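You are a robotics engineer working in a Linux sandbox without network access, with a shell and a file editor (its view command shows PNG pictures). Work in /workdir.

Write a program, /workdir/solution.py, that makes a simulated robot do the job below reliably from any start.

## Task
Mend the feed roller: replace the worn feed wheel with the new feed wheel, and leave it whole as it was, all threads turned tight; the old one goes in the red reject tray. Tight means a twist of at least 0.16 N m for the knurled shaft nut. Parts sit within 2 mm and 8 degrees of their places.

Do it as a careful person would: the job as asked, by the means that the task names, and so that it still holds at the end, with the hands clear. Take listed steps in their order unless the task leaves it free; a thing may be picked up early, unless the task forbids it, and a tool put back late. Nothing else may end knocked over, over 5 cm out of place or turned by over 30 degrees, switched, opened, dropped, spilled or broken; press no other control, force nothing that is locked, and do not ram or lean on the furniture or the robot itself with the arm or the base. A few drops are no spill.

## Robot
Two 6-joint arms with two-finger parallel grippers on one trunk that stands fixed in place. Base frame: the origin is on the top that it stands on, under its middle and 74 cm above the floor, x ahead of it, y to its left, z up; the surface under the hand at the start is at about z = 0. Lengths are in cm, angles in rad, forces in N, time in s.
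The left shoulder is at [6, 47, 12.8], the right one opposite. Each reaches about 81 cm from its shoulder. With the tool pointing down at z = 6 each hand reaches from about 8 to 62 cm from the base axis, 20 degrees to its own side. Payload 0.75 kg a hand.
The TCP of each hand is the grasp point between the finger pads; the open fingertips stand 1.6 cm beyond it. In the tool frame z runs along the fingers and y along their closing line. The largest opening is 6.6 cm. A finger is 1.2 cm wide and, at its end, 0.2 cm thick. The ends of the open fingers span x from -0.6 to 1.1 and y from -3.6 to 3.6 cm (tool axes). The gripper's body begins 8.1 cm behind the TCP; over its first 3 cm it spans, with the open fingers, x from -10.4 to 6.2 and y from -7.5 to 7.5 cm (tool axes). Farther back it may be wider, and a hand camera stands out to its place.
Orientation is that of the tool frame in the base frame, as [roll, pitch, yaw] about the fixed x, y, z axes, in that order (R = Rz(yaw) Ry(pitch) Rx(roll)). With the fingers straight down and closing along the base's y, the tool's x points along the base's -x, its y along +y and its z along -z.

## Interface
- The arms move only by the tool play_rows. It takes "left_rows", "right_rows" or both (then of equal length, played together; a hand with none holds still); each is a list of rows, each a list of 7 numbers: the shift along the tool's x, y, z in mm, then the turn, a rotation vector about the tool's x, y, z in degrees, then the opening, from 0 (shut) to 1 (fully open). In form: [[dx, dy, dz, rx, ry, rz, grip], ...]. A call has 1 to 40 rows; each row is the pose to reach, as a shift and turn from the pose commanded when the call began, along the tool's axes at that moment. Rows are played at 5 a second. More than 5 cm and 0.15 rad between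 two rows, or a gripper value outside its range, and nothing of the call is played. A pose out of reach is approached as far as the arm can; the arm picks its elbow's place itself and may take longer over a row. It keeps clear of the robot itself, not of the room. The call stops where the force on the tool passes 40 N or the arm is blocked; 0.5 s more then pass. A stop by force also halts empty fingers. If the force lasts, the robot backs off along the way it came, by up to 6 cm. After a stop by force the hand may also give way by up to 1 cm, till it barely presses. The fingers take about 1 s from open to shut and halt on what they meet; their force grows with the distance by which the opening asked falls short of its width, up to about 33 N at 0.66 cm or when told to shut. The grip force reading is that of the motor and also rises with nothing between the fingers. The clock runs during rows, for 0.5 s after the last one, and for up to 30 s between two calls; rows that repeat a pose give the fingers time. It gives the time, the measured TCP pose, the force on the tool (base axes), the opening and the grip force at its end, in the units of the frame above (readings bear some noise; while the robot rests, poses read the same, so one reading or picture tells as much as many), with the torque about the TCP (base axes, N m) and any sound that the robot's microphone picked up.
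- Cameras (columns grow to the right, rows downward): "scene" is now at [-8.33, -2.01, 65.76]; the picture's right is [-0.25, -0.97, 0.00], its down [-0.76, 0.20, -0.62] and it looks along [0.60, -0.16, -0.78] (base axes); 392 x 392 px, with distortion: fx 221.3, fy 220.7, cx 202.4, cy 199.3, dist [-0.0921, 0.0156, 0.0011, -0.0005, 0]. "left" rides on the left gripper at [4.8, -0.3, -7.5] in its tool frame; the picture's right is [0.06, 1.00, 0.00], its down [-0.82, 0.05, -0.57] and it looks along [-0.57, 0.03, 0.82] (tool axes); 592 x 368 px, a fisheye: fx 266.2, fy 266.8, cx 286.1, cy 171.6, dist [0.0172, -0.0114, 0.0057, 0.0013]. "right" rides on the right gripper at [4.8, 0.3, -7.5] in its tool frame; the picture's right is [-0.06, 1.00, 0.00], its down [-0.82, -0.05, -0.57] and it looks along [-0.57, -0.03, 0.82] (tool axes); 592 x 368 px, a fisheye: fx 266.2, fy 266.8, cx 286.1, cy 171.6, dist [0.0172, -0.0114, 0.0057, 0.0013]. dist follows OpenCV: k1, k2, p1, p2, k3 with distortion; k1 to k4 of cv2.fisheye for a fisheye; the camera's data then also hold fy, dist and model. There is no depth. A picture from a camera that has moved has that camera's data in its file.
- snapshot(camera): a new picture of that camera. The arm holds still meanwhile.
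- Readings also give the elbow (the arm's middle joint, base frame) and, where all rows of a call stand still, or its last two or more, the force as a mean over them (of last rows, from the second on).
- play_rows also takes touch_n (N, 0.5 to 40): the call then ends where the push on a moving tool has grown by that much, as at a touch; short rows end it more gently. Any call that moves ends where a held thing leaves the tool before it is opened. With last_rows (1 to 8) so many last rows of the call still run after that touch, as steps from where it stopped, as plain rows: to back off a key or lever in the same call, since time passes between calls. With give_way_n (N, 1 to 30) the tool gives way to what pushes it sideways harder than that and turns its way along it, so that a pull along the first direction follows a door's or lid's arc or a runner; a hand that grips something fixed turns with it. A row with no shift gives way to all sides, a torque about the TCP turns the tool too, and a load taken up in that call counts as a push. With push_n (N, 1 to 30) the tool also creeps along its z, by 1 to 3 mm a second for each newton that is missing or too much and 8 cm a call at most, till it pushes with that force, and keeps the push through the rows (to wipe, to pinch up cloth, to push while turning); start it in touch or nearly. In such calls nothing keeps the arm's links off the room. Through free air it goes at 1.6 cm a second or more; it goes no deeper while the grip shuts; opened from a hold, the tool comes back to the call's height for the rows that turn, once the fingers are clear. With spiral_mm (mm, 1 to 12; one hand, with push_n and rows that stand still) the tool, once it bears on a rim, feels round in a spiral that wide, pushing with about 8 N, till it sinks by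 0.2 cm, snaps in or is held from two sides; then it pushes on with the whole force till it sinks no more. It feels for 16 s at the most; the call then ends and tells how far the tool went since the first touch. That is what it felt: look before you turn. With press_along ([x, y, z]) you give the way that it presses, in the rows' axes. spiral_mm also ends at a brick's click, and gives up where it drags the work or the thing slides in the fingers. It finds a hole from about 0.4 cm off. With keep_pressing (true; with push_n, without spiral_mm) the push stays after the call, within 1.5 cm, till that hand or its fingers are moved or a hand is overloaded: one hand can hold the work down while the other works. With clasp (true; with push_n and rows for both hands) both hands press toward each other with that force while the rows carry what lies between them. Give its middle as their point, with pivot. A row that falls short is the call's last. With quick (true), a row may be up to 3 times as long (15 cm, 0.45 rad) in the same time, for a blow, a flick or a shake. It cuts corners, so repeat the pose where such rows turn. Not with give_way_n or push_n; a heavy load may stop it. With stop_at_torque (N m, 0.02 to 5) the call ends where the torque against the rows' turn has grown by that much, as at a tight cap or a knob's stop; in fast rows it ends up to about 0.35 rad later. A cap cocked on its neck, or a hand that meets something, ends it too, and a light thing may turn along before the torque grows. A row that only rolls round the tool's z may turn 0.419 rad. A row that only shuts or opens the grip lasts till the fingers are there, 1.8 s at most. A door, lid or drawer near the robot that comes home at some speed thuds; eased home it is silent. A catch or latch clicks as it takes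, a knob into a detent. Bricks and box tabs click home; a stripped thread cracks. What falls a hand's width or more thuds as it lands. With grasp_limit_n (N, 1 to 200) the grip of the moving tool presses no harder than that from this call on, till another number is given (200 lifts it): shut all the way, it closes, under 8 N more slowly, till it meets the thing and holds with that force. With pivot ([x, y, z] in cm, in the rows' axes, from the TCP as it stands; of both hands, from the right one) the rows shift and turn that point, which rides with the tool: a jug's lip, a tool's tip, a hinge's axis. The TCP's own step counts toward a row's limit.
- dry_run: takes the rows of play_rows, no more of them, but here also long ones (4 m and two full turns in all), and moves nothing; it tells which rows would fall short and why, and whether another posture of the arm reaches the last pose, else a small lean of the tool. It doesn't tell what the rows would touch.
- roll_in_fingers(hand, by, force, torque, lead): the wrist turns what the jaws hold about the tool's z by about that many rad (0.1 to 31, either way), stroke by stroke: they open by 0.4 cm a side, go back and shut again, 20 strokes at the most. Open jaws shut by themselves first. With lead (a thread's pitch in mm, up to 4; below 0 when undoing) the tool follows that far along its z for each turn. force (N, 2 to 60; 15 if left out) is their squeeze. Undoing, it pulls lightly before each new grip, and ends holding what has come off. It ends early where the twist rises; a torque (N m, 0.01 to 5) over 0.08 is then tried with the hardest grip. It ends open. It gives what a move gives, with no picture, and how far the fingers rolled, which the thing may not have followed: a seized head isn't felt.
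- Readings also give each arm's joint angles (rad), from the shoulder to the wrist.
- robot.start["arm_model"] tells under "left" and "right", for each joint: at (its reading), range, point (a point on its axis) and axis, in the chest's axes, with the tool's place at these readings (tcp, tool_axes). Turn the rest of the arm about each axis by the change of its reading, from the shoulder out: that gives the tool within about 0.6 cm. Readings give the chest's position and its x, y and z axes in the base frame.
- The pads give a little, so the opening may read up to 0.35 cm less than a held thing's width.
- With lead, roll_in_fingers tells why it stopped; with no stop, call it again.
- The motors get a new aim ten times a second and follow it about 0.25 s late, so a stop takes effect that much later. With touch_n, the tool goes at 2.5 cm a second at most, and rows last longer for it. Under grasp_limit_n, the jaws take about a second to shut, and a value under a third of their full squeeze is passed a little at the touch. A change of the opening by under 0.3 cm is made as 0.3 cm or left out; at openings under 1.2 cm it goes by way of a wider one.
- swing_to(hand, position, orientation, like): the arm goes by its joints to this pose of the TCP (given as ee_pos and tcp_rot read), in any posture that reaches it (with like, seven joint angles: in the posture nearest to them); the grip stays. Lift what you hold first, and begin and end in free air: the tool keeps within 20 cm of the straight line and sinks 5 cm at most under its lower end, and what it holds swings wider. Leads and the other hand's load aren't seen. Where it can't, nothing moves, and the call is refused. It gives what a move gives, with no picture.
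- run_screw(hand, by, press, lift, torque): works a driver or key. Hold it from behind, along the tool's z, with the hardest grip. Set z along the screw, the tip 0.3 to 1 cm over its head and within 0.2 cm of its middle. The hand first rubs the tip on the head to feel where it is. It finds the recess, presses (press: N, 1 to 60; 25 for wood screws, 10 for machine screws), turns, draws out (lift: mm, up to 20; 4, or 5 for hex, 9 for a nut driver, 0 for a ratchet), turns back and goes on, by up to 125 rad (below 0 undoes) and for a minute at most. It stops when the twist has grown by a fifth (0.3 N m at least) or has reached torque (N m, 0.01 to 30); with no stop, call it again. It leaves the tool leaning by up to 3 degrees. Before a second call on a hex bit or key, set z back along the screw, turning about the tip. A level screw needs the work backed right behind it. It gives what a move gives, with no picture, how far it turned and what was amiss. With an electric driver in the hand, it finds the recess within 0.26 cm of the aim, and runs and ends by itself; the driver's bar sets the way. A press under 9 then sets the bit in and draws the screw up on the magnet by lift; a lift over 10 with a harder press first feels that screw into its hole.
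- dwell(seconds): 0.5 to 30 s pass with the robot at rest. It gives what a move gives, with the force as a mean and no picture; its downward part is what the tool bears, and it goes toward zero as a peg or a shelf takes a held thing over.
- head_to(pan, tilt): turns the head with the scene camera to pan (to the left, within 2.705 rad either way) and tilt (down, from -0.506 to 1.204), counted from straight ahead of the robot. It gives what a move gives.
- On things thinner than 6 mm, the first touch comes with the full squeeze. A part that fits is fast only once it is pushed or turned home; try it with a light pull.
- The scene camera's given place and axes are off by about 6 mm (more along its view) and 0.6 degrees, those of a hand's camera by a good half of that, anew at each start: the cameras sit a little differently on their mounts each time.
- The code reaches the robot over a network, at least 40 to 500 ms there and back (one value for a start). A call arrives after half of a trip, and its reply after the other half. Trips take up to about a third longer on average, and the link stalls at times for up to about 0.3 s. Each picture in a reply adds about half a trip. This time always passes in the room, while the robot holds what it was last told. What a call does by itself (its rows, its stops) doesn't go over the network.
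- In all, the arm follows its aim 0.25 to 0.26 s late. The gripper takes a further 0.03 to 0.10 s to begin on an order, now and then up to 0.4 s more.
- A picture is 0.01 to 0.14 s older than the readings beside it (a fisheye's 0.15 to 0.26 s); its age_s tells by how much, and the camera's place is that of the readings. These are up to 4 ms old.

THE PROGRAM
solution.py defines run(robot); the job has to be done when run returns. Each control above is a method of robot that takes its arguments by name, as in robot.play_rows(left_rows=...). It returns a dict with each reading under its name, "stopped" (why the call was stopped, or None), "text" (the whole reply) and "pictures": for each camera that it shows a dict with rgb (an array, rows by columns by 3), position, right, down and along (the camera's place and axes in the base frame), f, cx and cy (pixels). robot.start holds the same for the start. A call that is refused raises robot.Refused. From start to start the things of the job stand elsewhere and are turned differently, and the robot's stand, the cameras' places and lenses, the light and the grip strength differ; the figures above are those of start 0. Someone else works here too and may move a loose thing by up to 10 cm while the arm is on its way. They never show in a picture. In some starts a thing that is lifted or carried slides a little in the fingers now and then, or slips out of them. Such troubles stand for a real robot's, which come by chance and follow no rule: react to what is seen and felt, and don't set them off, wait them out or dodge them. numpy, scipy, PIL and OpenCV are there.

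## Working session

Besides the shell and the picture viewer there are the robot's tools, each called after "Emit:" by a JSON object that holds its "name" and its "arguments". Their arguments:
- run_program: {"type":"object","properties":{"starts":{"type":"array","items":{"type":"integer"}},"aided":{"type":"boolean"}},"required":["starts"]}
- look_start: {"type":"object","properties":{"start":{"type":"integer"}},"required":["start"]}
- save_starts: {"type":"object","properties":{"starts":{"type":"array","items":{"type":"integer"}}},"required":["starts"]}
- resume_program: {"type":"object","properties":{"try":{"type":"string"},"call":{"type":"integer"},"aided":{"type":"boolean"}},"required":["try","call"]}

Start 0 reads:
time: 0.0
left_ee_pos: [30.06, 47.01, 33.84]
left_tcp_rot: [-3.141, -0.005, 3.138]
left_wrist_force: [0.2, 0.1, 0.0]
left_moment: [0.01, 0.02, 0.01]
left_width: 6.59
left_finger_force: 0.1
left_joint angles: [0.0, -0.321, 0.0, 1.529, 0.0, 1.941, -0.005]
left_elbow: [2.21, 47.01, 43.1]
right_ee_pos: [28.14, -21.54, 34.17]
right_tcp_rot: [-3.135, -0.005, -3.142]
right_wrist_force: [0.8, -0.5, -1.2]
right_moment: [0.03, 0.0, 0.06]
right_width: 6.59
right_finger_force: 0.0
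right_joint angles: [0.855, 0.007, 0.0, 1.175, 0.0, 1.969, 0.853]
right_elbow: [10.0, -42.4, 42.78]
chest position: [-0.0, 0.01, 12.81]
chest axes: [[1.0, 0.0, 0.0], [0.0, 1.0, 0.0], [0.0, 0.0, 1.0]]
head pan, tilt: [-0.257, 0.897]
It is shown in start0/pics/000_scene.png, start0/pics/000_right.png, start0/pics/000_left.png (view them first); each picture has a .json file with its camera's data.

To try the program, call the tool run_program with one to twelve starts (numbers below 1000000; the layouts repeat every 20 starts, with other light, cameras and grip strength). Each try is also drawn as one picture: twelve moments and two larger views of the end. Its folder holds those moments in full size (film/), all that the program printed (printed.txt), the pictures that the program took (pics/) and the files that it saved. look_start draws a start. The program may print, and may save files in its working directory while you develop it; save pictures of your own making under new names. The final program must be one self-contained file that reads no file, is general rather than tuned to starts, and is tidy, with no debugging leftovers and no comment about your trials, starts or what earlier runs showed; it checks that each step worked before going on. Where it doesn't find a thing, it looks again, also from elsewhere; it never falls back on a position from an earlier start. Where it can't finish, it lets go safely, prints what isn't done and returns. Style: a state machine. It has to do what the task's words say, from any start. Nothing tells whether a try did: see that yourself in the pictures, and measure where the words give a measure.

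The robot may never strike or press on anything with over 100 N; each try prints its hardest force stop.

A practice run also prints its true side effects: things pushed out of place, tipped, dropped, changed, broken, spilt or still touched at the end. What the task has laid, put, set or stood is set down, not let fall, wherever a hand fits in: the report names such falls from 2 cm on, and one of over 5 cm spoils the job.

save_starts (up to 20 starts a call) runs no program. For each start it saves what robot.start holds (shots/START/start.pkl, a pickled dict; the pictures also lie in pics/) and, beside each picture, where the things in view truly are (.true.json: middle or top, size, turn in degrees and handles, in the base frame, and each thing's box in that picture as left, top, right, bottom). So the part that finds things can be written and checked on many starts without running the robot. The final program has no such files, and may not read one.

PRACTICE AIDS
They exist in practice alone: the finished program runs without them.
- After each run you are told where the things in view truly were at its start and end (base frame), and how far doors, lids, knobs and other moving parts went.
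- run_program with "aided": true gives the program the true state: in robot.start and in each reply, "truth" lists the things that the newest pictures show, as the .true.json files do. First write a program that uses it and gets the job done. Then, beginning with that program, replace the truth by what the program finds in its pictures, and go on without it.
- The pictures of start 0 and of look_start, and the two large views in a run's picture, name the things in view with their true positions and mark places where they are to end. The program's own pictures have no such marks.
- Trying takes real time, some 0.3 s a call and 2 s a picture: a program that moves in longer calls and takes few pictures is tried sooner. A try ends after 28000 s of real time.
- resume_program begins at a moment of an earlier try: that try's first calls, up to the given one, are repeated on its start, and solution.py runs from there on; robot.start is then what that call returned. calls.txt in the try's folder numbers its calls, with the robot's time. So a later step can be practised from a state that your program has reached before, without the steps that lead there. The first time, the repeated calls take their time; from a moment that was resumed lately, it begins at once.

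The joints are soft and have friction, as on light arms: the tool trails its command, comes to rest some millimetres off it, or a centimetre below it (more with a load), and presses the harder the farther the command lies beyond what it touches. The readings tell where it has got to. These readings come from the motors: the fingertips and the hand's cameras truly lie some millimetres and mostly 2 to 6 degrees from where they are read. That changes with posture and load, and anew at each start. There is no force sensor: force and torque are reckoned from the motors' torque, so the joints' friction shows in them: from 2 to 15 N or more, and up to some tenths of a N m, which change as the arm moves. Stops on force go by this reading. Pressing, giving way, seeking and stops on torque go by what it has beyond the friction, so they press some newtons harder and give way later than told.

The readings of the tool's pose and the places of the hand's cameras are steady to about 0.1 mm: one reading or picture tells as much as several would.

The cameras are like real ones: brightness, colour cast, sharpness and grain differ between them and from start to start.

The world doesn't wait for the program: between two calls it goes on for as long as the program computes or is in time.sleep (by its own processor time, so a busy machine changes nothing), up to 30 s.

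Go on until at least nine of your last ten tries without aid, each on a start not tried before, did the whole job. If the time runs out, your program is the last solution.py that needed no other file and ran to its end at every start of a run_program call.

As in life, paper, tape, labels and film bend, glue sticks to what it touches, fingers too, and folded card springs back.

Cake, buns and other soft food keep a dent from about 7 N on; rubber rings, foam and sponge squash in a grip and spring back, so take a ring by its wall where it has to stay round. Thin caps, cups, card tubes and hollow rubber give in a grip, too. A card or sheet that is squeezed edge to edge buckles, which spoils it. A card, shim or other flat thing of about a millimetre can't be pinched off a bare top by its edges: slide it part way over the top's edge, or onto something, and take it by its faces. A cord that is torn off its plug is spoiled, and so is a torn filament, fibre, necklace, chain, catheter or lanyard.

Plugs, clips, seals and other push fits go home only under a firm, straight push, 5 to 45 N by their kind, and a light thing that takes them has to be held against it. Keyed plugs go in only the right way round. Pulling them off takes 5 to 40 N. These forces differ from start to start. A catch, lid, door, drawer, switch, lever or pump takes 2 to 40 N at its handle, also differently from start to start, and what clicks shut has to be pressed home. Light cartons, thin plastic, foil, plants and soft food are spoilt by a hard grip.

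```bash
cd /workdir; ls -laR . | head -60; for f in start0/pics/*.json; do echo $f; cat $f; echo; done; nproc; free -g; python3 -c "import numpy, scipy, cv2, PIL; print(numpy.__version__, scipy.__version__, cv2.__version__, PIL.__version__)"; python3 --version
```

```text
.:
total 16
drwxr-xr-x  4 agent agent 4096 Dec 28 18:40 .
drwxr-xr-x 22 root  root  4096 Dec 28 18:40 ..
drwxr-xr-x  2 agent agent 4096 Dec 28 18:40 pics
drwxr-xr-x  3 agent agent 4096 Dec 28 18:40 start0

./pics:
total 8
drwxr-xr-x 2 agent agent 4096 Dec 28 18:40 .
drwxr-xr-x 4 agent agent 4096 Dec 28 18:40 ..

./start0:
total 12
drwxr-xr-x 3 agent agent 4096 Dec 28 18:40 .
drwxr-xr-x 4 agent agent 4096 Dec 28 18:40 ..
drwxr-xr-x 2 agent agent 4096 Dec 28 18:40 pics

./start0/pics:
total 880
drwxr-xr-x 2 agent agent   4096 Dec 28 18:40 .
drwxr-xr-x 3 agent agent   4096 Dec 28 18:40 ..
-rw-r--r-- 1 agent agent    268 Jan  1  1970 000_left.json
-rw-r--r-- 1 agent agent 311118 Jan  1  1970 000_left.png
-rw-r--r-- 1 agent agent    269 Jan  1  1970 000_right.json
-rw-r--r-- 1 agent agent 331966 Jan  1  1970 000_right.png
-rw-r--r-- 1 agent agent    274 Jan  1  1970 000_scene.json
-rw-r--r-- 1 agent agent 232447 Jan  1  1970 000_scene.png
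start0/pics/000_left.json
{"position": [25.22, 46.8, 41.36], "right": [-0.0555, 0.9984, 0.0027], "down": [0.8202, 0.044, 0.5704], "along": [0.5695, 0.0339, -0.8213], "f": 266.2, "cx": 286.1, "cy": 171.6, "fy": 266.8, "dist": [0.0172, -0.0114, 0.0057, 0.0013], "model": "fisheye", "age_s": 0.18}
start0/pics/000_right.json
{"position": [23.4, -21.19, 41.6], "right": [0.0604, 0.9982, -0.006], "down": [0.82, -0.0462, 0.5705], "along": [0.5691, -0.0394, -0.8213], "f": 266.2, "cx": 286.1, "cy": 171.6, "fy": 266.8, "dist": [0.0172, -0.0114, 0.0057, 0.0013], "model": "fisheye", "age_s": 0.237}
start0/pics/000_scene.json
{"position": [-8.33, -2.01, 65.76], "right": [-0.2532, -0.9674, 0.0], "down": [-0.7563, 0.198, -0.6235], "along": [0.6032, -0.1579, -0.7818], "f": 221.3, "cx": 202.4, "cy": 199.3, "fy": 220.7, "dist": [-0.0921, 0.0156, 0.0011, -0.0005, 0], "model": "radial", "age_s": 0.046}
2
               total        used        free      shared  buff/cache   available
Mem:               3           0           3           0           0           3
Swap:              0           0           0
2.3.5 1.16.1 4.12.0 12.3.0
Python 3.13.15
```

View /workdir/start0/pics/000_scene.png

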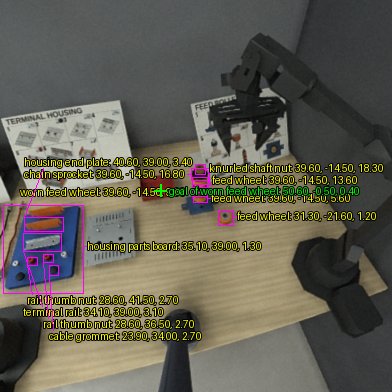

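View /workdir/start0/pics/000_right.png

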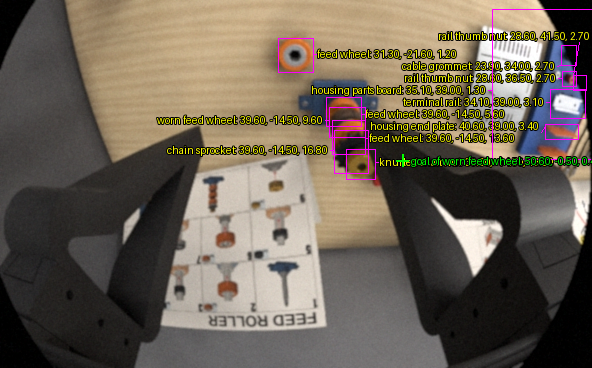

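View /workdir/start0/pics/000_left.png

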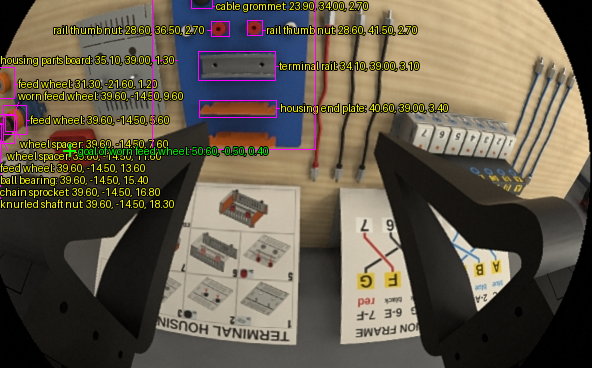

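Emit:
{"name": "save_starts", "arguments": {"starts": [0,1,2,3,4,5,6,7,8,9,10,11,12,13,14,15,16,17,18,19]}}

```text
shots/0: start.pkl, pics/000_scene.true.json, pics/000_right.true.json, pics/000_left.true.json
shots/1: start.pkl, pics/000_scene.true.json, pics/000_right.true.json, pics/000_left.true.json
shots/2: start.pkl, pics/000_scene.true.json, pics/000_right.true.json, pics/000_left.true.json
shots/3: start.pkl, pics/000_scene.true.json, pics/000_right.true.json, pics/000_left.true.json
shots/4: start.pkl, pics/000_scene.true.json, pics/000_right.true.json, pics/000_left.true.json
shots/5: start.pkl, pics/000_scene.true.json, pics/000_right.true.json, pics/000_left.true.json
shots/6: start.pkl, pics/000_scene.true.json, pics/000_right.true.json, pics/000_left.true.json
shots/7: start.pkl, pics/000_scene.true.json, pics/000_right.true.json, pics/000_left.true.json
shots/8: start.pkl, pics/000_scene.true.json, pics/000_right.true.json, pics/000_left.true.json
shots/9: start.pkl, pics/000_scene.true.json, pics/000_right.true.json, pics/000_left.true.json
shots/10: start.pkl, pics/000_scene.true.json, pics/000_right.true.json, pics/000_left.true.json
shots/11: start.pkl, pics/000_scene.true.json, pics/000_right.true.json, pics/000_left.true.json
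shots/12: start.pkl, pics/000_scene.true.json, pics/000_right.true.json, pics/000_left.true.json
shots/13: start.pkl, pics/000_scene.true.json, pics/000_right.true.json, pics/000_left.true.json
shots/14: start.pkl, pics/000_scene.true.json, pics/000_right.true.json, pics/000_left.true.json
shots/15: start.pkl, pics/000_scene.true.json, pics/000_right.true.json, pics/000_left.true.json
shots/16: start.pkl, pics/000_scene.true.json, pics/000_right.true.json, pics/000_left.true.json
shots/17: start.pkl, pics/000_scene.true.json, pics/000_right.true.json, pics/000_left.true.json
shots/18: start.pkl, pics/000_scene.true.json, pics/000_right.true.json, pics/000_left.true.json
shots/19: start.pkl, pics/000_scene.true.json, pics/000_right.true.json, pics/000_left.true.json
```

```bash
cd /workdir; ls -R shots/0; cat shots/0/pics/000_scene.true.json; echo; cat shots/0/pics/000_left.true.json; echo; python3 -c "
import pickle
d=pickle.load(open('shots/0/start.pkl','rb'))
for k,v in d.items():
    if k=='pictures':
        for c,p in v.items(): print(c,{a:(b if a!='rgb' else b.shape) for a,b in p.items()})
    else: print(k,repr(v))
"
```

```text
shots/0:
pics
start.pkl

shots/0/pics:
000_left.json
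000_left.png
000_left.true.json
000_right.json
000_right.png
000_right.true.json
000_scene.json
000_scene.png
000_scene.true.json
{"time_s": 0.0, "things": [{"name": "feed wheel", "centre": [39.6, -14.5, 5.6], "size": [5.0, 5.0, 2.4], "yaw": -90.0, "tilt": 0, "foot_top_z": [4.4, 6.8], "box": [193, 192, 207, 202]}, {"name": "wheel spacer", "centre": [39.6, -14.5, 7.6], "size": [3.0, 3.0, 1.6], "yaw": -90.0, "tilt": 0, "foot_top_z": [6.8, 8.4]}, {"name": "feed wheel", "centre": [31.3, -21.6, 1.2], "size": [5.0, 5.0, 2.4], "yaw": 110.0, "tilt": 0, "foot_top_z": [0.0, 2.4], "box": [218, 210, 233, 225]}, {"name": "wheel spacer", "centre": [39.6, -14.5, 11.6], "size": [3.0, 3.0, 1.6], "yaw": -90.0, "tilt": 0, "foot_top_z": [10.8, 12.4]}, {"name": "feed wheel", "centre": [39.6, -14.5, 13.6], "size": [5.0, 5.0, 2.4], "yaw": -90.0, "tilt": 0, "foot_top_z": [12.4, 14.8], "box": [192, 177, 208, 187]}, {"name": "ball bearing", "centre": [39.6, -14.5, 15.4], "size": [3.5, 3.5, 1.1], "yaw": -90.0, "tilt": 0, "foot_top_z": [14.9, 16.0]}, {"name": "chain sprocket", "centre": [39.6, -14.5, 16.8], "size": [5.5, 5.5, 1.6], "yaw": -90.0, "tilt": 0, "foot_top_z": [16.0, 17.6], "box": [191, 168, 209, 180]}, {"name": "knurled shaft nut", "centre": [39.6, -14.5, 18.3], "size": [3.0, 3.0, 1.4], "yaw": -90.0, "tilt": 0, "foot_top_z": [17.6, 19.0], "box": [195, 164, 205, 174]}, {"name": "worn feed wheel", "centre": [39.6, -14.5, 9.6], "size": [5.0, 5.0, 2.4], "yaw": -90.0, "tilt": 0, "foot_top_z": [8.4, 10.8], "box": [192, 184, 207, 196]}, {"name": "red reject tray", "top": [50.6, -0.5, 0.4], "size": [12.0, 9.0], "yaw": -90.0}, {"name": "rail thumb nut", "centre": [28.6, 41.5, 2.7], "size": [2.0, 2.0, 1.8], "yaw": -90.0, "tilt": 0, "foot_top_z": [1.8, 3.6], "box": [27, 257, 37, 265]}, {"name": "terminal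 rail", "centre": [34.1, 39.0, 3.1], "size": [11.0, 3.5, 0.9], "yaw": -90.0, "tilt": 0, "foot_top_z": [2.6, 3.5], "box": [23, 233, 61, 251]}, {"name": "rail thumb nut", "centre": [28.6, 36.5, 2.7], "size": [2.0, 2.0, 1.8], "yaw": -90.0, "tilt": 0, "foot_top_z": [1.8, 3.6], "box": [43, 254, 53, 262]}, {"name": "housing end plate", "centre": [40.6, 39.0, 3.4], "size": [11.4, 0.2, 5.5], "yaw": -90.0, "tilt": 0, "foot_top_z": [0.6, 6.1], "box": [24, 217, 63, 231]}, {"name": "cable grommet", "centre": [23.9, 34.0, 2.7], "size": [2.4, 2.4, 1.8], "yaw": -90.0, "tilt": 0, "foot_top_z": [1.8, 3.6], "box": [49, 265, 58, 275]}, {"name": "housing parts board", "centre": [35.1, 39.0, 1.3], "size": [20.0, 27.0, 2.6], "yaw": -90.0, "tilt": 0, "foot_top_z": [0.0, 2.6], "box": [3, 205, 83, 293]}]}
{"time_s": 0.0, "things": [{"name": "feed wheel", "centre": [39.6, -14.5, 5.6], "size": [5.0, 5.0, 2.4], "yaw": -90.0, "tilt": 0, "foot_top_z": [4.4, 6.8], "box": [3, 105, 26, 134]}, {"name": "wheel spacer", "centre": [39.6, -14.5, 7.6], "size": [3.0, 3.0, 1.6], "yaw": -90.0, "tilt": 0, "foot_top_z": [6.8, 8.4], "box": [5, 115, 16, 131]}, {"name": "feed wheel", "centre": [31.3, -21.6, 1.2], "size": [5.0, 5.0, 2.4], "yaw": 110.0, "tilt": 0, "foot_top_z": [0.0, 2.4], "box": [-9, 67, 14, 98]}, {"name": "wheel spacer", "centre": [39.6, -14.5, 11.6], "size": [3.0, 3.0, 1.6], "yaw": -90.0, "tilt": 0, "foot_top_z": [10.8, 12.4], "box": [-8, 124, 3, 141]}, {"name": "feed wheel", "centre": [39.6, -14.5, 13.6], "size": [5.0, 5.0, 2.4], "yaw": -90.0, "tilt": 0, "foot_top_z": [12.4, 14.8], "box": [-21, 123, 1, 153]}, {"name": "ball bearing", "centre": [39.6, -14.5, 15.4], "size": [3.5, 3.5, 1.1], "yaw": -90.0, "tilt": 0, "foot_top_z": [14.9, 16.0], "box": [-21, 133, -9, 151]}, {"name": "chain sprocket", "centre":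 [39.6, -14.5, 16.8], "size": [5.5, 5.5, 1.6], "yaw": -90.0, "tilt": 0, "foot_top_z": [16.0, 17.6], "box": [-21, 133, -9, 159]}, {"name": "knurled shaft nut", "centre": [39.6, -14.5, 18.3], "size": [3.0, 3.0, 1.4], "yaw": -90.0, "tilt": 0, "foot_top_z": [17.6, 19.0], "box": [-21, 149, -19, 157]}, {"name": "worn feed wheel", "centre": [39.6, -14.5, 9.6], "size": [5.0, 5.0, 2.4], "yaw": -90.0, "tilt": 0, "foot_top_z": [8.4, 10.8], "box": [-9, 114, 14, 143]}, {"name": "red reject tray", "top": [50.6, -0.5, 0.4], "size": [12.0, 9.0], "yaw": -90.0}, {"name": "rail thumb nut", "centre": [28.6, 41.5, 2.7], "size": [2.0, 2.0, 1.8], "yaw": -90.0, "tilt": 0, "foot_top_z": [1.8, 3.6], "box": [247, 20, 262, 35]}, {"name": "terminal rail", "centre": [34.1, 39.0, 3.1], "size": [11.0, 3.5, 0.9], "yaw": -90.0, "tilt": 0, "foot_top_z": [2.6, 3.5], "box": [198, 51, 275, 80]}, {"name": "rail thumb nut", "centre": [28.6, 36.5, 2.7], "size": [2.0, 2.0, 1.8], "yaw": -90.0, "tilt": 0, "foot_top_z": [1.8, 3.6], "box": [211, 21, 229, 36]}, {"name": "housing end plate", "centre": [40.6, 39.0, 3.4], "size": [11.4, 0.2, 5.5], "yaw": -90.0, "tilt": 0, "foot_top_z": [0.6, 6.1], "box": [199, 100, 276, 117]}, {"name": "cable grommet", "centre": [23.9, 34.0, 2.7], "size": [2.4, 2.4, 1.8], "yaw": -90.0, "tilt": 0, "foot_top_z": [1.8, 3.6], "box": [191, -12, 212, 8]}, {"name": "housing parts board", "centre": [35.1, 39.0, 1.3], "size": [20.0, 27.0, 2.6], "yaw": -90.0, "tilt": 0, "foot_top_z": [0.0, 2.6], "box": [152, -23, 315, 149]}]}
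stopped None
text 'time: 0.0\nleft_ee_pos: [30.06, 47.01, 33.84]\nleft_tcp_rot: [-3.141, -0.005, 3.138]\nleft_wrist_force: [0.2, 0.1, 0.0]\nleft_moment: [0.01, 0.02, 0.01]\nleft_width: 6.59\nleft_finger_force: 0.1\nleft_joint angles: [0.0, -0.321, 0.0, 1.529, 0.0, 1.941, -0.005]\nleft_elbow: [2.21, 47.01, 43.1]\nright_ee_pos: [28.14, -21.54, 34.17]\nright_tcp_rot: [-3.135, -0.005, -3.142]\nright_wrist_force: [0.8, -0.5, -1.2]\nright_moment: [0.03, 0.0, 0.06]\nright_width: 6.59\nright_finger_force: 0.0\nright_joint angles: [0.855, 0.007, 0.0, 1.175, 0.0, 1.969, 0.853]\nright_elbow: [10.0, -42.4, 42.78]\nchest position: [-0.0, 0.01, 12.81]\nchest axes: [[1.0, 0.0, 0.0], [0.0, 1.0, 0.0], [0.0, 0.0, 1.0]]\nhead pan, tilt: [-0.257, 0.897]'
time 0.0
left_ee_pos [30.06, 47.01, 33.84]
left_tcp_rot [-3.141, -0.005, 3.138]
left_wrist_force [0.2, 0.1, 0.0]
left_moment [0.01, 0.02, 0.01]
left_width 6.59
left_finger_force 0.1
left_joint angles [0.0, -0.321, 0.0, 1.529, 0.0, 1.941, -0.005]
left_elbow [2.21, 47.01, 43.1]
right_ee_pos [28.14, -21.54, 34.17]
right_tcp_rot [-3.135, -0.005, -3.142]
right_wrist_force [0.8, -0.5, -1.2]
right_moment [0.03, 0.0, 0.06]
right_width 6.59
right_finger_force 0.0
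right_joint angles [0.855, 0.007, 0.0, 1.175, 0.0, 1.969, 0.853]
right_elbow [10.0, -42.4, 42.78]
chest position [-0.0, 0.01, 12.81]
chest axes [[1.0, 0.0, 0.0], [0.0, 1.0, 0.0], [0.0, 0.0, 1.0]]
head pan, tilt [-0.257, 0.897]
scene {'position': array([-8.33, -2.01, 65.76]), 'right': array([-0.2532, -0.9674,  0.    ]), 'down': array([-0.7563,  0.198 , -0.6235]), 'along': array([ 0.6032, -0.1579, -0.7818]), 'f': 221.3, 'cx': 202.4, 'cy': 199.3, 'fy': 220.7, 'dist': array([-0.0921,  0.0156,  0.0011, -0.0005,  0.    ]), 'model': 'radial', 'age_s': 0.046, 'rgb': (392, 392, 3)}
right {'position': array([ 23.4 , -21.19,  41.6 ]), 'right': array([ 0.0604,  0.9982, -0.006 ]), 'down': array([ 0.82  , -0.0462,  0.5705]), 'along': array([ 0.5691, -0.0394, -0.8213]), 'f': 266.2, 'cx': 286.1, 'cy': 171.6, 'fy': 266.8, 'dist': array([ 0.0172, -0.0114,  0.0057,  0.0013]), 'model': 'fisheye', 'age_s': 0.237, 'rgb': (368, 592, 3)}
left {'position': array([25.22, 46.8 , 41.36]), 'right': array([-0.0555,  0.9984,  0.0027]), 'down': array([0.8202, 0.044 , 0.5704]), 'along': array([ 0.5695,  0.0339, -0.8213]), 'f': 266.2, 'cx': 286.1, 'cy': 171.6, 'fy': 266.8, 'dist': array([ 0.0172, -0.0114,  0.0057,  0.0013]), 'model': 'fisheye', 'age_s': 0.18, 'rgb': (368, 592, 3)}
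arm_model {'left': {'at': [0.00052, -0.32184, 0.00017, 1.52856, -0.00087, 1.94098, -0.00471], 'range': [[-3.05433, 3.05433], [-1.81514, 1.22173], [0.0, 0.0], [0.03491, 3.10669], [-3.05433, 3.05433], [-1.8326, 2.19911], [-3.05433, 3.05433]], 'point': [[6.0, 47.0, -4.8], [6.0, 47.0, 0.0], [6.0, 47.0, 0.0], [2.16, 47.0, 30.35], [20.85, 46.99, 37.47], [30.19, 46.99, 41.03], [30.13, 47.0, 30.56]], 'axis': [[0.0, 0.0, -1.0], [0.0005, 1.0, 0.0], [0.0, 0.0, 0.0], [0.0005, 1.0, 0.0], [-0.9344, 0.0004, -0.3561], [0.0002, 1.0, 0.0008], [0.006, -0.0008, 1.0]], 'slides': [False, False, False, False, False, False, False], 'tcp': [30.08, 47.0, 21.06], 'tool_axes': [[-1.0, 0.0041, 0.0052], [0.0041, 1.0, 0.0008], [-0.0052, 0.0008, -1.0]]}, 'right': {'at': [0.85451, 0.00663, 0.0, 1.17513, -0.00017, 1.96943, 0.85399], 'range': [[-3.05433, 3.05433], [-1.81514, 1.22173], [0.0, 0.0], [0.03491, 3.10669], [-3.05433, 3.05433], [-1.8326, 2.19911], [-3.05433, 3.05433]], 'point': [[6.0, -47.0, -4.8], [6.0, -47.0, 0.0], [6.0, -47.0, 0.0], [10.04, -42.36, 29.96], [22.19, -28.4, 37.55], [28.26, -21.42, 41.35], [28.2, -21.5, 30.87]], 'axis': [[0.0, 0.0, 1.0], [-0.7543, 0.6566, 0.0], [0.0, 0.0, 0.0], [-0.7543, 0.6566, 0.0], [0.6075, 0.6979, 0.3794], [-0.7542, 0.6566, -0.0001], [-0.0061, -0.0072, -1.0]], 'slides': [False, False, False, False, False, False, False], 'tcp': [28.15, -21.57, 21.37], 'tool_axes': [[-1.0, 0.0003, 0.0053], [0.0002, 1.0, -0.0072], [-0.0053, -0.0072, -1.0]]}}
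```

```bash
cd /workdir; python3 -c "
import json,pickle
for s in range(20):
    T={}
    for c in ['scene','right','left']:
        for t in json.load(open(f'shots/{s}/pics/000_{c}.true.json'))['things']:
            T[(t['name'],tuple(t.get('centre',t.get('top'))))]=t
    d=pickle.load(open(f'shots/{s}/start.pkl','rb'))
    print('==',s,d['left_ee_pos'],d['right_ee_pos'],d['head pan, tilt'],d['chest position'],d['pictures']['scene']['position'])
    L=sorted(T.values(),key=lambda t:(t.get('centre',t.get('top'))[0],t.get('centre',t.get('top'))[2]))
    for t in L:
        if any(k in t['name'] for k in ['wheel','nut','tray','bearing','sprocket']) and 'rail' not in t['name']:
            print('   ',t['name'],t.get('centre',t.get('top')),t['size'],t['yaw'])
    print('   other:',sorted(set(t['name'] for t in L if not any(k in t['name'] for k in ['wheel','shaft nut','tray','bearing','sprocket']))))
"
python3 -c "
from PIL import Image
for cam,(w,h),n in [('scene',(392,392),5),('right',(592,368),3)]:
    ims=[Image.open(f'/workdir/shots/{s}/pics/000_{cam}.png') for s in range(20)]
    rows=(20+n-1)//n
    M=Image.new('RGB',(w*n,h*rows))
    for i,im in enumerate(ims): M.paste(im,((i%n)*w,(i//n)*h))
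    M.save(f'/tmp/m_{cam}.png')
"
```

```text
== 0 [30.06, 47.01, 33.84] [28.14, -21.54, 34.17] [-0.257, 0.897] [-0.0, 0.01, 12.81] [-8.33 -2.01 65.76]
    feed wheel [31.3, -21.6, 1.2] [5.0, 5.0, 2.4] 110.0
    feed wheel [39.6, -14.5, 5.6] [5.0, 5.0, 2.4] -90.0
    wheel spacer [39.6, -14.5, 7.6] [3.0, 3.0, 1.6] -90.0
    worn feed wheel [39.6, -14.5, 9.6] [5.0, 5.0, 2.4] -90.0
    wheel spacer [39.6, -14.5, 11.6] [3.0, 3.0, 1.6] -90.0
    feed wheel [39.6, -14.5, 13.6] [5.0, 5.0, 2.4] -90.0
    ball bearing [39.6, -14.5, 15.4] [3.5, 3.5, 1.1] -90.0
    chain sprocket [39.6, -14.5, 16.8] [5.5, 5.5, 1.6] -90.0
    knurled shaft nut [39.6, -14.5, 18.3] [3.0, 3.0, 1.4] -90.0
    red reject tray [50.6, -0.5, 0.4] [12.0, 9.0] -90.0
   other: ['cable grommet', 'housing end plate', 'housing parts board', 'rail thumb nut', 'terminal rail']Traceback (most recent call last):
  File "<string>", line 9, in <module>
    print('==',s,d['left_ee_pos'],d['right_ee_pos'],d['head pan, tilt'],d['chest position'],d['pictures']['scene']['position'])
                                                    ~^^^^^^^^^^^^^^^^^^
KeyError: 'head pan, tilt'
```

View /tmp/m_scene.png

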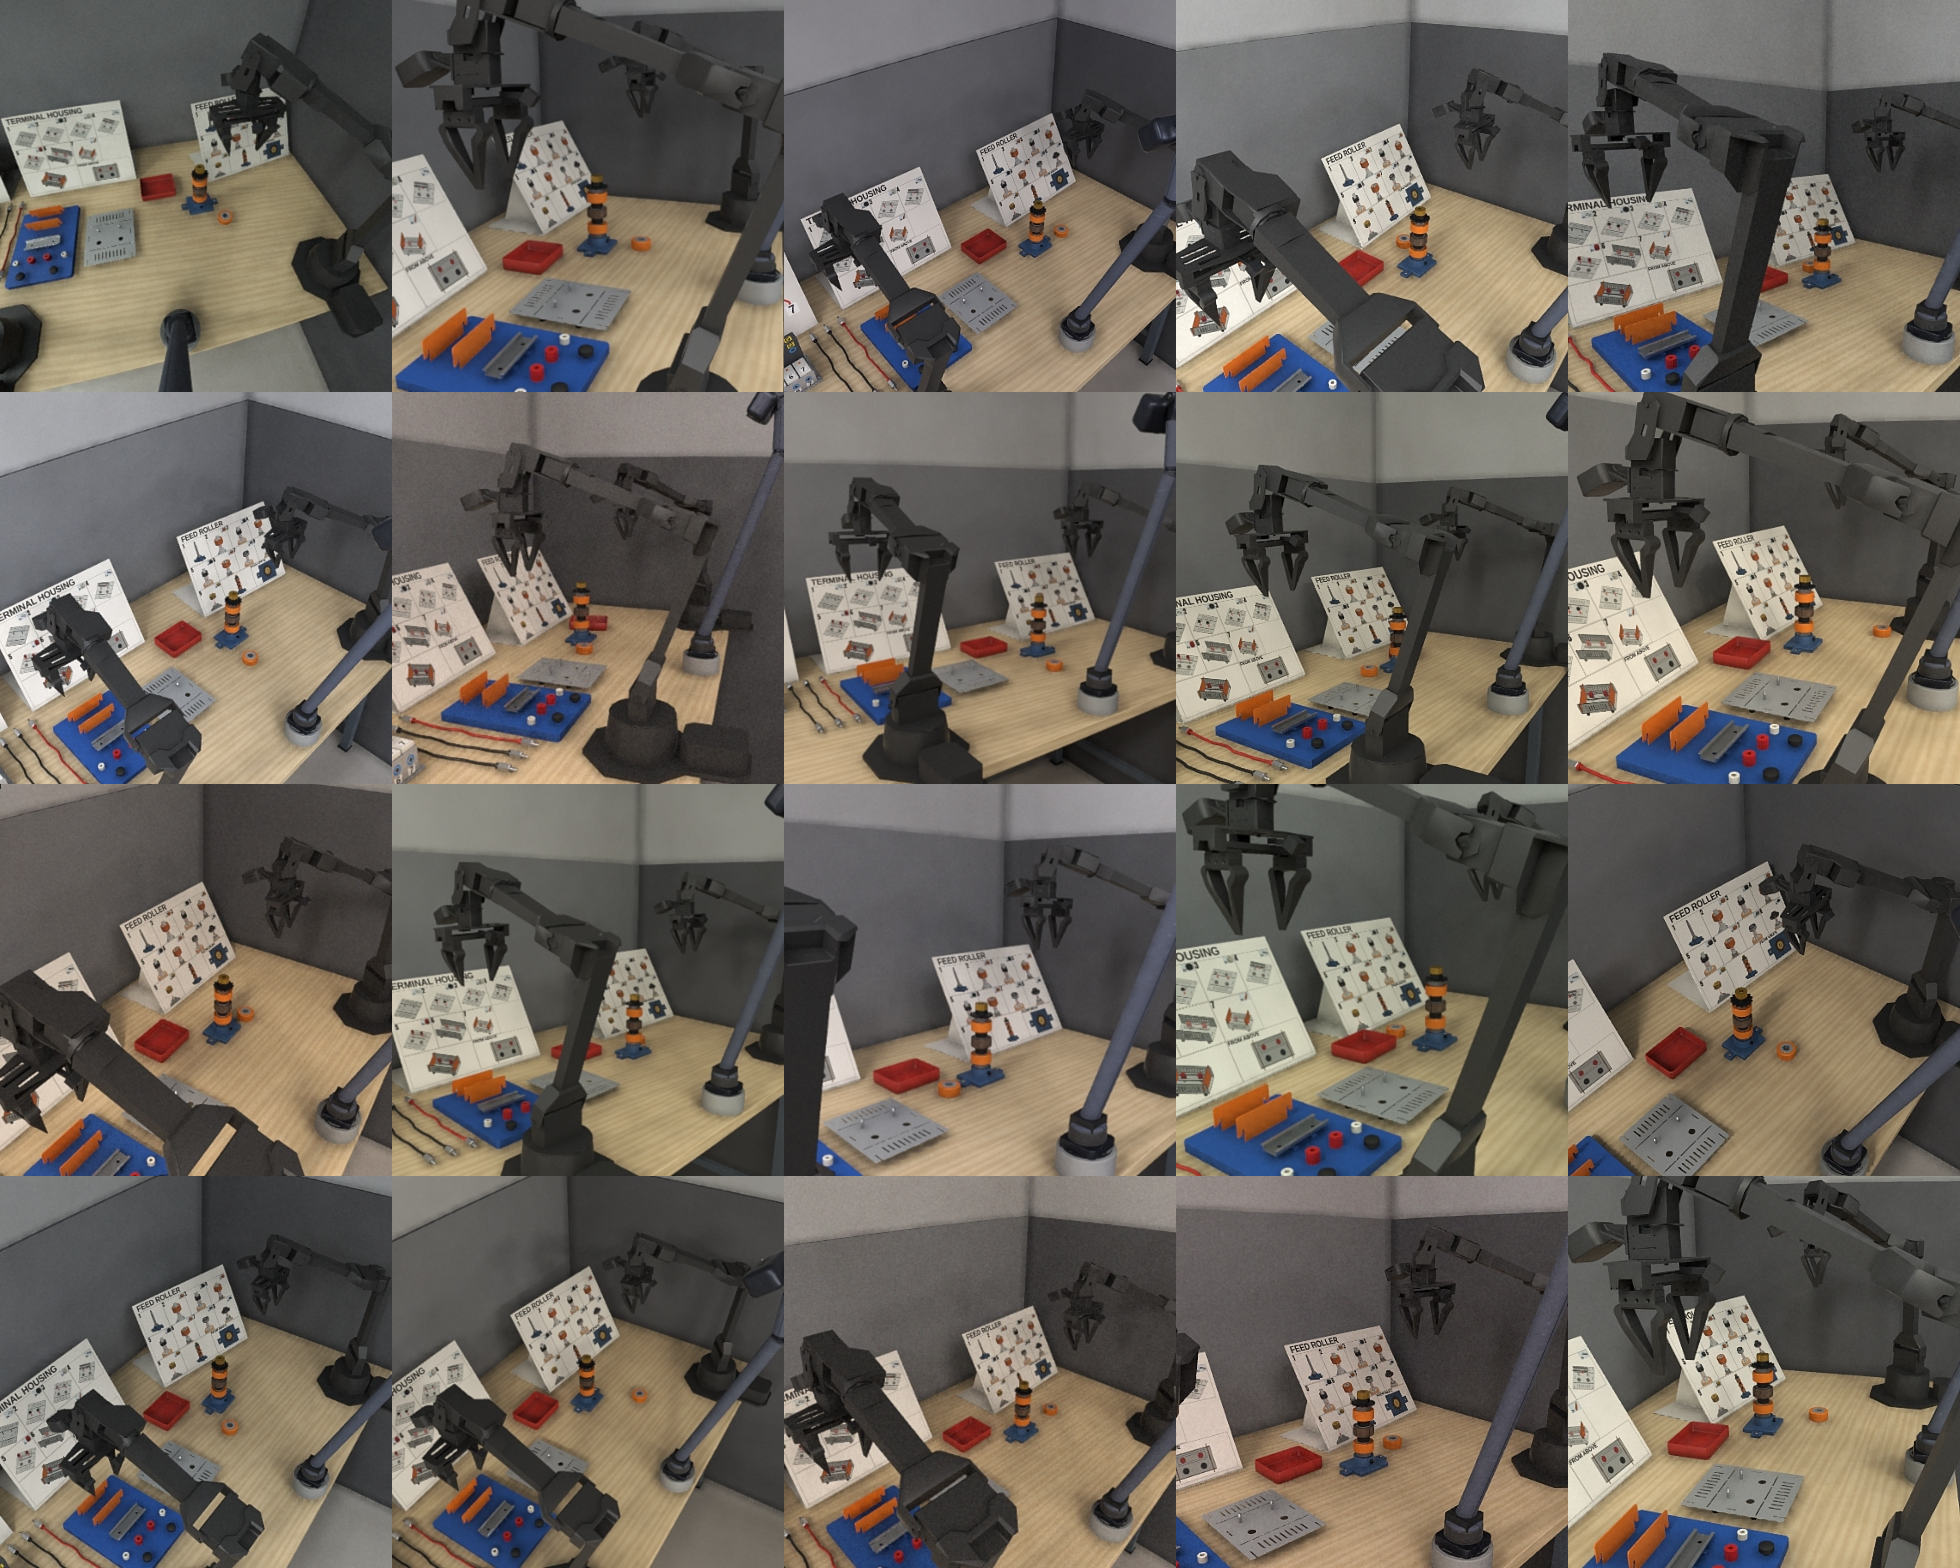

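```bash
cd /workdir; python3 -c "
import json,pickle
for s in range(20):
    T={}
    for c in ['scene','right','left']:
        for t in json.load(open(f'shots/{s}/pics/000_{c}.true.json'))['things']:
            T[(t['name'],tuple(t.get('centre',t.get('top'))))]=t
    d=pickle.load(open(f'shots/{s}/start.pkl','rb'))
    print('==',s,d['left_ee_pos'],d['right_ee_pos'],d['right_tcp_rot'],d.get('head pan, tilt'),d['chest position'],d['pictures']['scene']['position'],d['pictures']['scene']['f'], d['arm_model']['right']['point'][1])
    L=sorted(T.values(),key=lambda t:(t.get('centre',t.get('top'))[0],t.get('centre',t.get('top'))[2]))
    out=[]
    for t in L:
        c=t.get('centre',t.get('top'))
        if t['name'] in ('worn feed wheel','knurled shaft nut','red reject tray') or (t['name']=='feed wheel' and c[2]<3):
            out.append(f\"{t['name']} {c} {t['yaw']}\")
    print('    ','; '.join(out))
    print('   other:',sorted(set(t['name'] for t in L if not any(k in t['name'] for k in ['wheel','shaft nut','tray','bearing','sprocket','cable grommet', 'housing end plate', 'housing parts board', 'rail thumb nut', 'terminal rail']))))
"

```

```text
== 0 [30.06, 47.01, 33.84] [28.14, -21.54, 34.17] [-3.135, -0.005, -3.142] [-0.257, 0.897] [-0.0, 0.01, 12.81] [-8.33 -2.01 65.76] 221.3 [6.0, -47.0, 0.0]
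     feed wheel [31.3, -21.6, 1.2] 110.0; worn feed wheel [39.6, -14.5, 9.6] -90.0; knurled shaft nut [39.6, -14.5, 18.3] -90.0; red reject tray [50.6, -0.5, 0.4] -90.0
   other: []
== 1 [30.05, 46.98, 33.72] [31.33, -27.81, 34.13] [-3.136, -0.007, -3.14] None [-0.02, 0.0, 12.79] [-0.42 93.89 45.74] 485.9 [6.0, -47.0, 0.0]
     feed wheel [29.0, -17.7, 1.2] 5.0; worn feed wheel [39.6, -14.5, 9.6] -90.0; knurled shaft nut [39.6, -14.5, 18.3] -90.0; red reject tray [50.6, -0.5, 0.4] -90.0
   other: []
== 2 [30.03, 47.02, 33.87] [28.29, -30.88, 34.21] [-3.139, -0.004, -3.14] None [0.02, 0.0, 12.79] [-46.56  73.8  109.98] 473.7 [6.0, -47.0, 0.0]
     feed wheel [33.3, -31.4, 1.2] -47.0; worn feed wheel [34.6, -19.5, 9.6] -90.0; knurled shaft nut [34.6, -19.5, 18.3] -90.0; red reject tray [45.6, -5.5, 0.4] -90.0
   other: ['rail spacer']
== 3 [30.04, 46.97, 33.8] [28.79, -20.6, 34.13] [-3.134, -0.003, -3.14] None [0.0, 0.0, 12.79] [-14.48  70.18  74.51] 420.4 [6.0, -47.0, 0.0]
     worn feed wheel [39.6, -14.5, 9.6] -90.0; knurled shaft nut [39.6, -14.5, 18.3] -90.0; feed wheel [49.0, -21.0, 1.2] 57.0; red reject tray [50.6, -0.5, 0.4] -90.0
   other: []
== 4 [30.07, 47.03, 33.74] [29.55, -29.62, 34.16] [-3.135, -0.005, -3.14] None [-0.0, 0.0, 12.8] [-28.95  72.71  43.59] 401.3 [6.0, -47.0, 0.0]
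     worn feed wheel [39.6, -14.5, 9.6] -90.0; knurled shaft nut [39.6, -14.5, 18.3] -90.0; feed wheel [48.7, -19.9, 1.2] -42.0; red reject tray [50.6, -0.5, 0.4] -90.0
   other: []
== 5 [30.06, 47.0, 33.86] [27.62, -22.26, 34.15] [-3.134, -0.005, -3.14] None [-0.0, 0.01, 12.8] [-38.8   77.79 111.86] 485.9 [6.0, -47.0, 0.0]
     feed wheel [28.1, -10.8, 1.2] 155.0; worn feed wheel [39.6, -14.5, 9.6] -90.0; knurled shaft nut [39.6, -14.5, 18.3] -90.0; red reject tray [50.6, -0.5, 0.4] -90.0
   other: []
== 6 [30.03, 47.03, 33.82] [27.45, -22.42, 34.15] [-3.135, -0.005, -3.14] None [-0.0, 0.01, 12.79] [-10.59 126.73  47.46] 485.9 [6.0, -47.0, 0.0]
     feed wheel [34.6, -3.1, 1.2] 138.0; worn feed wheel [39.6, -14.5, 9.6] -90.0; knurled shaft nut [39.6, -14.5, 18.3] -90.0; red reject tray [42.2, -29.9, 0.4] -166.0
   other: []
== 7 [30.04, 47.0, 33.84] [28.36, -21.24, 34.11] [-3.133, -0.004, -3.14] None [-0.01, 0.01, 12.79] [-75.4   86.79  54.32] 485.9 [6.0, -47.0, 0.0]
     feed wheel [25.4, -8.9, 1.2] -48.0; worn feed wheel [39.6, -14.5, 9.6] -90.0; knurled shaft nut [39.6, -14.5, 18.3] -90.0
   other: []
== 8 [30.07, 47.07, 33.8] [28.97, -30.26, 34.19] [-3.136, -0.007, -3.141] None [0.0, 0.0, 12.81] [-33.65 112.96  45.68] 485.9 [6.0, -47.0, 0.0]
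     worn feed wheel [39.6, -14.5, 9.6] -90.0; knurled shaft nut [39.6, -14.5, 18.3] -90.0; feed wheel [43.1, -3.5, 1.2] 111.0; red reject tray [44.9, -28.3, 0.4] -63.0
   other: []
== 9 [29.99, 46.99, 32.63] [28.92, -30.21, 37.39] [-3.137, -0.009, -3.14] None [-0.02, -0.0, 12.78] [-4.89 93.78 45.68] 485.9 [6.0, -47.0, 0.0]
     feed wheel [17.1, -36.1, 1.2] -115.0; worn feed wheel [34.6, -19.5, 9.6] -90.0; knurled shaft nut [34.6, -19.5, 18.3] -90.0; red reject tray [45.6, -5.5, 0.4] -90.0
   other: []
== 10 [30.07, 47.05, 33.63] [27.52, -22.36, 34.11] [-3.135, -0.007, -3.14] None [0.0, 0.0, 12.81] [-9.22 69.38 81.85] 435.8 [6.0, -47.0, 0.0]
     feed wheel [37.2, -24.0, 1.2] -42.0; worn feed wheel [39.6, -14.5, 9.6] -90.0; knurled shaft nut [39.6, -14.5, 18.3] -90.0; red reject tray [50.6, -0.5, 0.4] -90.0
   other: []
== 11 [30.02, 47.05, 33.78] [26.85, -23.13, 34.13] [-3.135, -0.007, -3.141] None [-0.01, 0.01, 12.8] [-52.85  98.78  51.38] 485.9 [6.0, -47.0, 0.0]
     worn feed wheel [39.6, -14.5, 9.6] -90.0; knurled shaft nut [39.6, -14.5, 18.3] -90.0; feed wheel [45.2, -23.6, 1.2] 14.0; red reject tray [50.6, -0.5, 0.4] -90.0
   other: []
== 12 [30.02, 47.0, 33.93] [27.57, -22.29, 34.15] [-3.134, -0.005, -3.14] None [0.02, 0.01, 12.79] [-38.81  62.81  47.31] 485.9 [6.0, -47.0, 0.0]
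     feed wheel [38.4, -3.2, 1.2] -175.0; worn feed wheel [39.6, -14.5, 9.6] -90.0; knurled shaft nut [39.6, -14.5, 18.3] -90.0; red reject tray [50.6, -0.5, 0.4] -90.0
   other: []
== 13 [30.06, 47.01, 35.87] [29.28, -19.94, 36.21] [-3.135, -0.007, -3.14] None [-0.01, -0.0, 12.8] [-13.21  85.33  41.28] 485.9 [6.0, -47.0, 0.0]
     worn feed wheel [39.6, -14.5, 9.6] -90.0; knurled shaft nut [39.6, -14.5, 18.3] -90.0; red reject tray [50.6, -0.5, 0.4] -90.0; feed wheel [50.7, -14.1, 1.2] 126.0
   other: []
== 14 [30.07, 46.99, 33.9] [27.01, -22.93, 34.19] [-3.137, -0.004, -3.14] None [0.02, 0.01, 12.8] [-19.08  50.8   97.88] 485.9 [6.0, -47.0, 0.0]
     feed wheel [28.5, -18.5, 1.2] -5.0; worn feed wheel [39.6, -14.5, 9.6] -90.0; knurled shaft nut [39.6, -14.5, 18.3] -90.0; red reject tray [50.6, -0.5, 0.4] -90.0
   other: []
== 15 [30.08, 47.0, 33.76] [31.15, -28.02, 34.12] [-3.135, -0.007, -3.142] None [-0.0, -0.0, 12.79] [-19.17  85.49 114.4 ] 485.9 [6.0, -47.0, 0.0]
     feed wheel [29.9, -5.6, 1.2] -168.0; worn feed wheel [39.6, -14.5, 9.6] -90.0; knurled shaft nut [39.6, -14.5, 18.3] -90.0; red reject tray [50.6, -0.5, 0.4] -90.0
   other: ['rail spacer']
== 16 [30.05, 46.96, 33.89] [30.48, -28.75, 34.13] [-3.135, -0.005, 3.141] None [0.01, -0.01, 12.82] [-24.25  86.01 114.5 ] 485.9 [6.0, -47.0, 0.0]
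     feed wheel [25.0, -24.8, 1.2] 113.0; worn feed wheel [39.6, -14.5, 9.6] -90.0; knurled shaft nut [39.6, -14.5, 18.3] -90.0; red reject tray [50.6, -0.5, 0.4] -90.0
   other: ['rail spacer']
== 17 [30.04, 46.99, 33.76] [27.0, -23.0, 34.11] [-3.133, -0.005, 3.142] None [-0.0, 0.0, 12.8] [-20.03  65.3   75.96] 376.5 [6.0, -47.0, 0.0]
     worn feed wheel [39.6, -14.5, 9.6] -90.0; knurled shaft nut [39.6, -14.5, 18.3] -90.0; feed wheel [39.7, -31.2, 1.2] 87.0; red reject tray [50.6, -0.5, 0.4] -90.0
   other: []
== 18 [30.08, 47.04, 33.67] [27.5, -22.34, 34.11] [-3.134, -0.007, -3.14] None [-0.0, -0.01, 12.79] [-40.3   58.4   52.24] 485.9 [6.0, -47.0, 0.0]
     worn feed wheel [39.6, -14.5, 9.6] -90.0; knurled shaft nut [39.6, -14.5, 18.3] -90.0; feed wheel [43.5, -28.4, 1.2] 116.0; red reject tray [50.6, -0.5, 0.4] -90.0
   other: []
== 19 [30.05, 47.0, 36.02] [28.23, -21.38, 36.32] [-3.135, -0.005, -3.14] None [-0.0, -0.02, 12.8] [ 5.21 91.87 49.61] 485.9 [6.0, -47.0, 0.0]
     feed wheel [27.5, -23.5, 1.2] -148.0; worn feed wheel [39.6, -14.5, 9.6] -90.0; knurled shaft nut [39.6, -14.5, 18.3] -90.0; red reject tray [50.6, -0.5, 0.4] -90.0
   other: []
```

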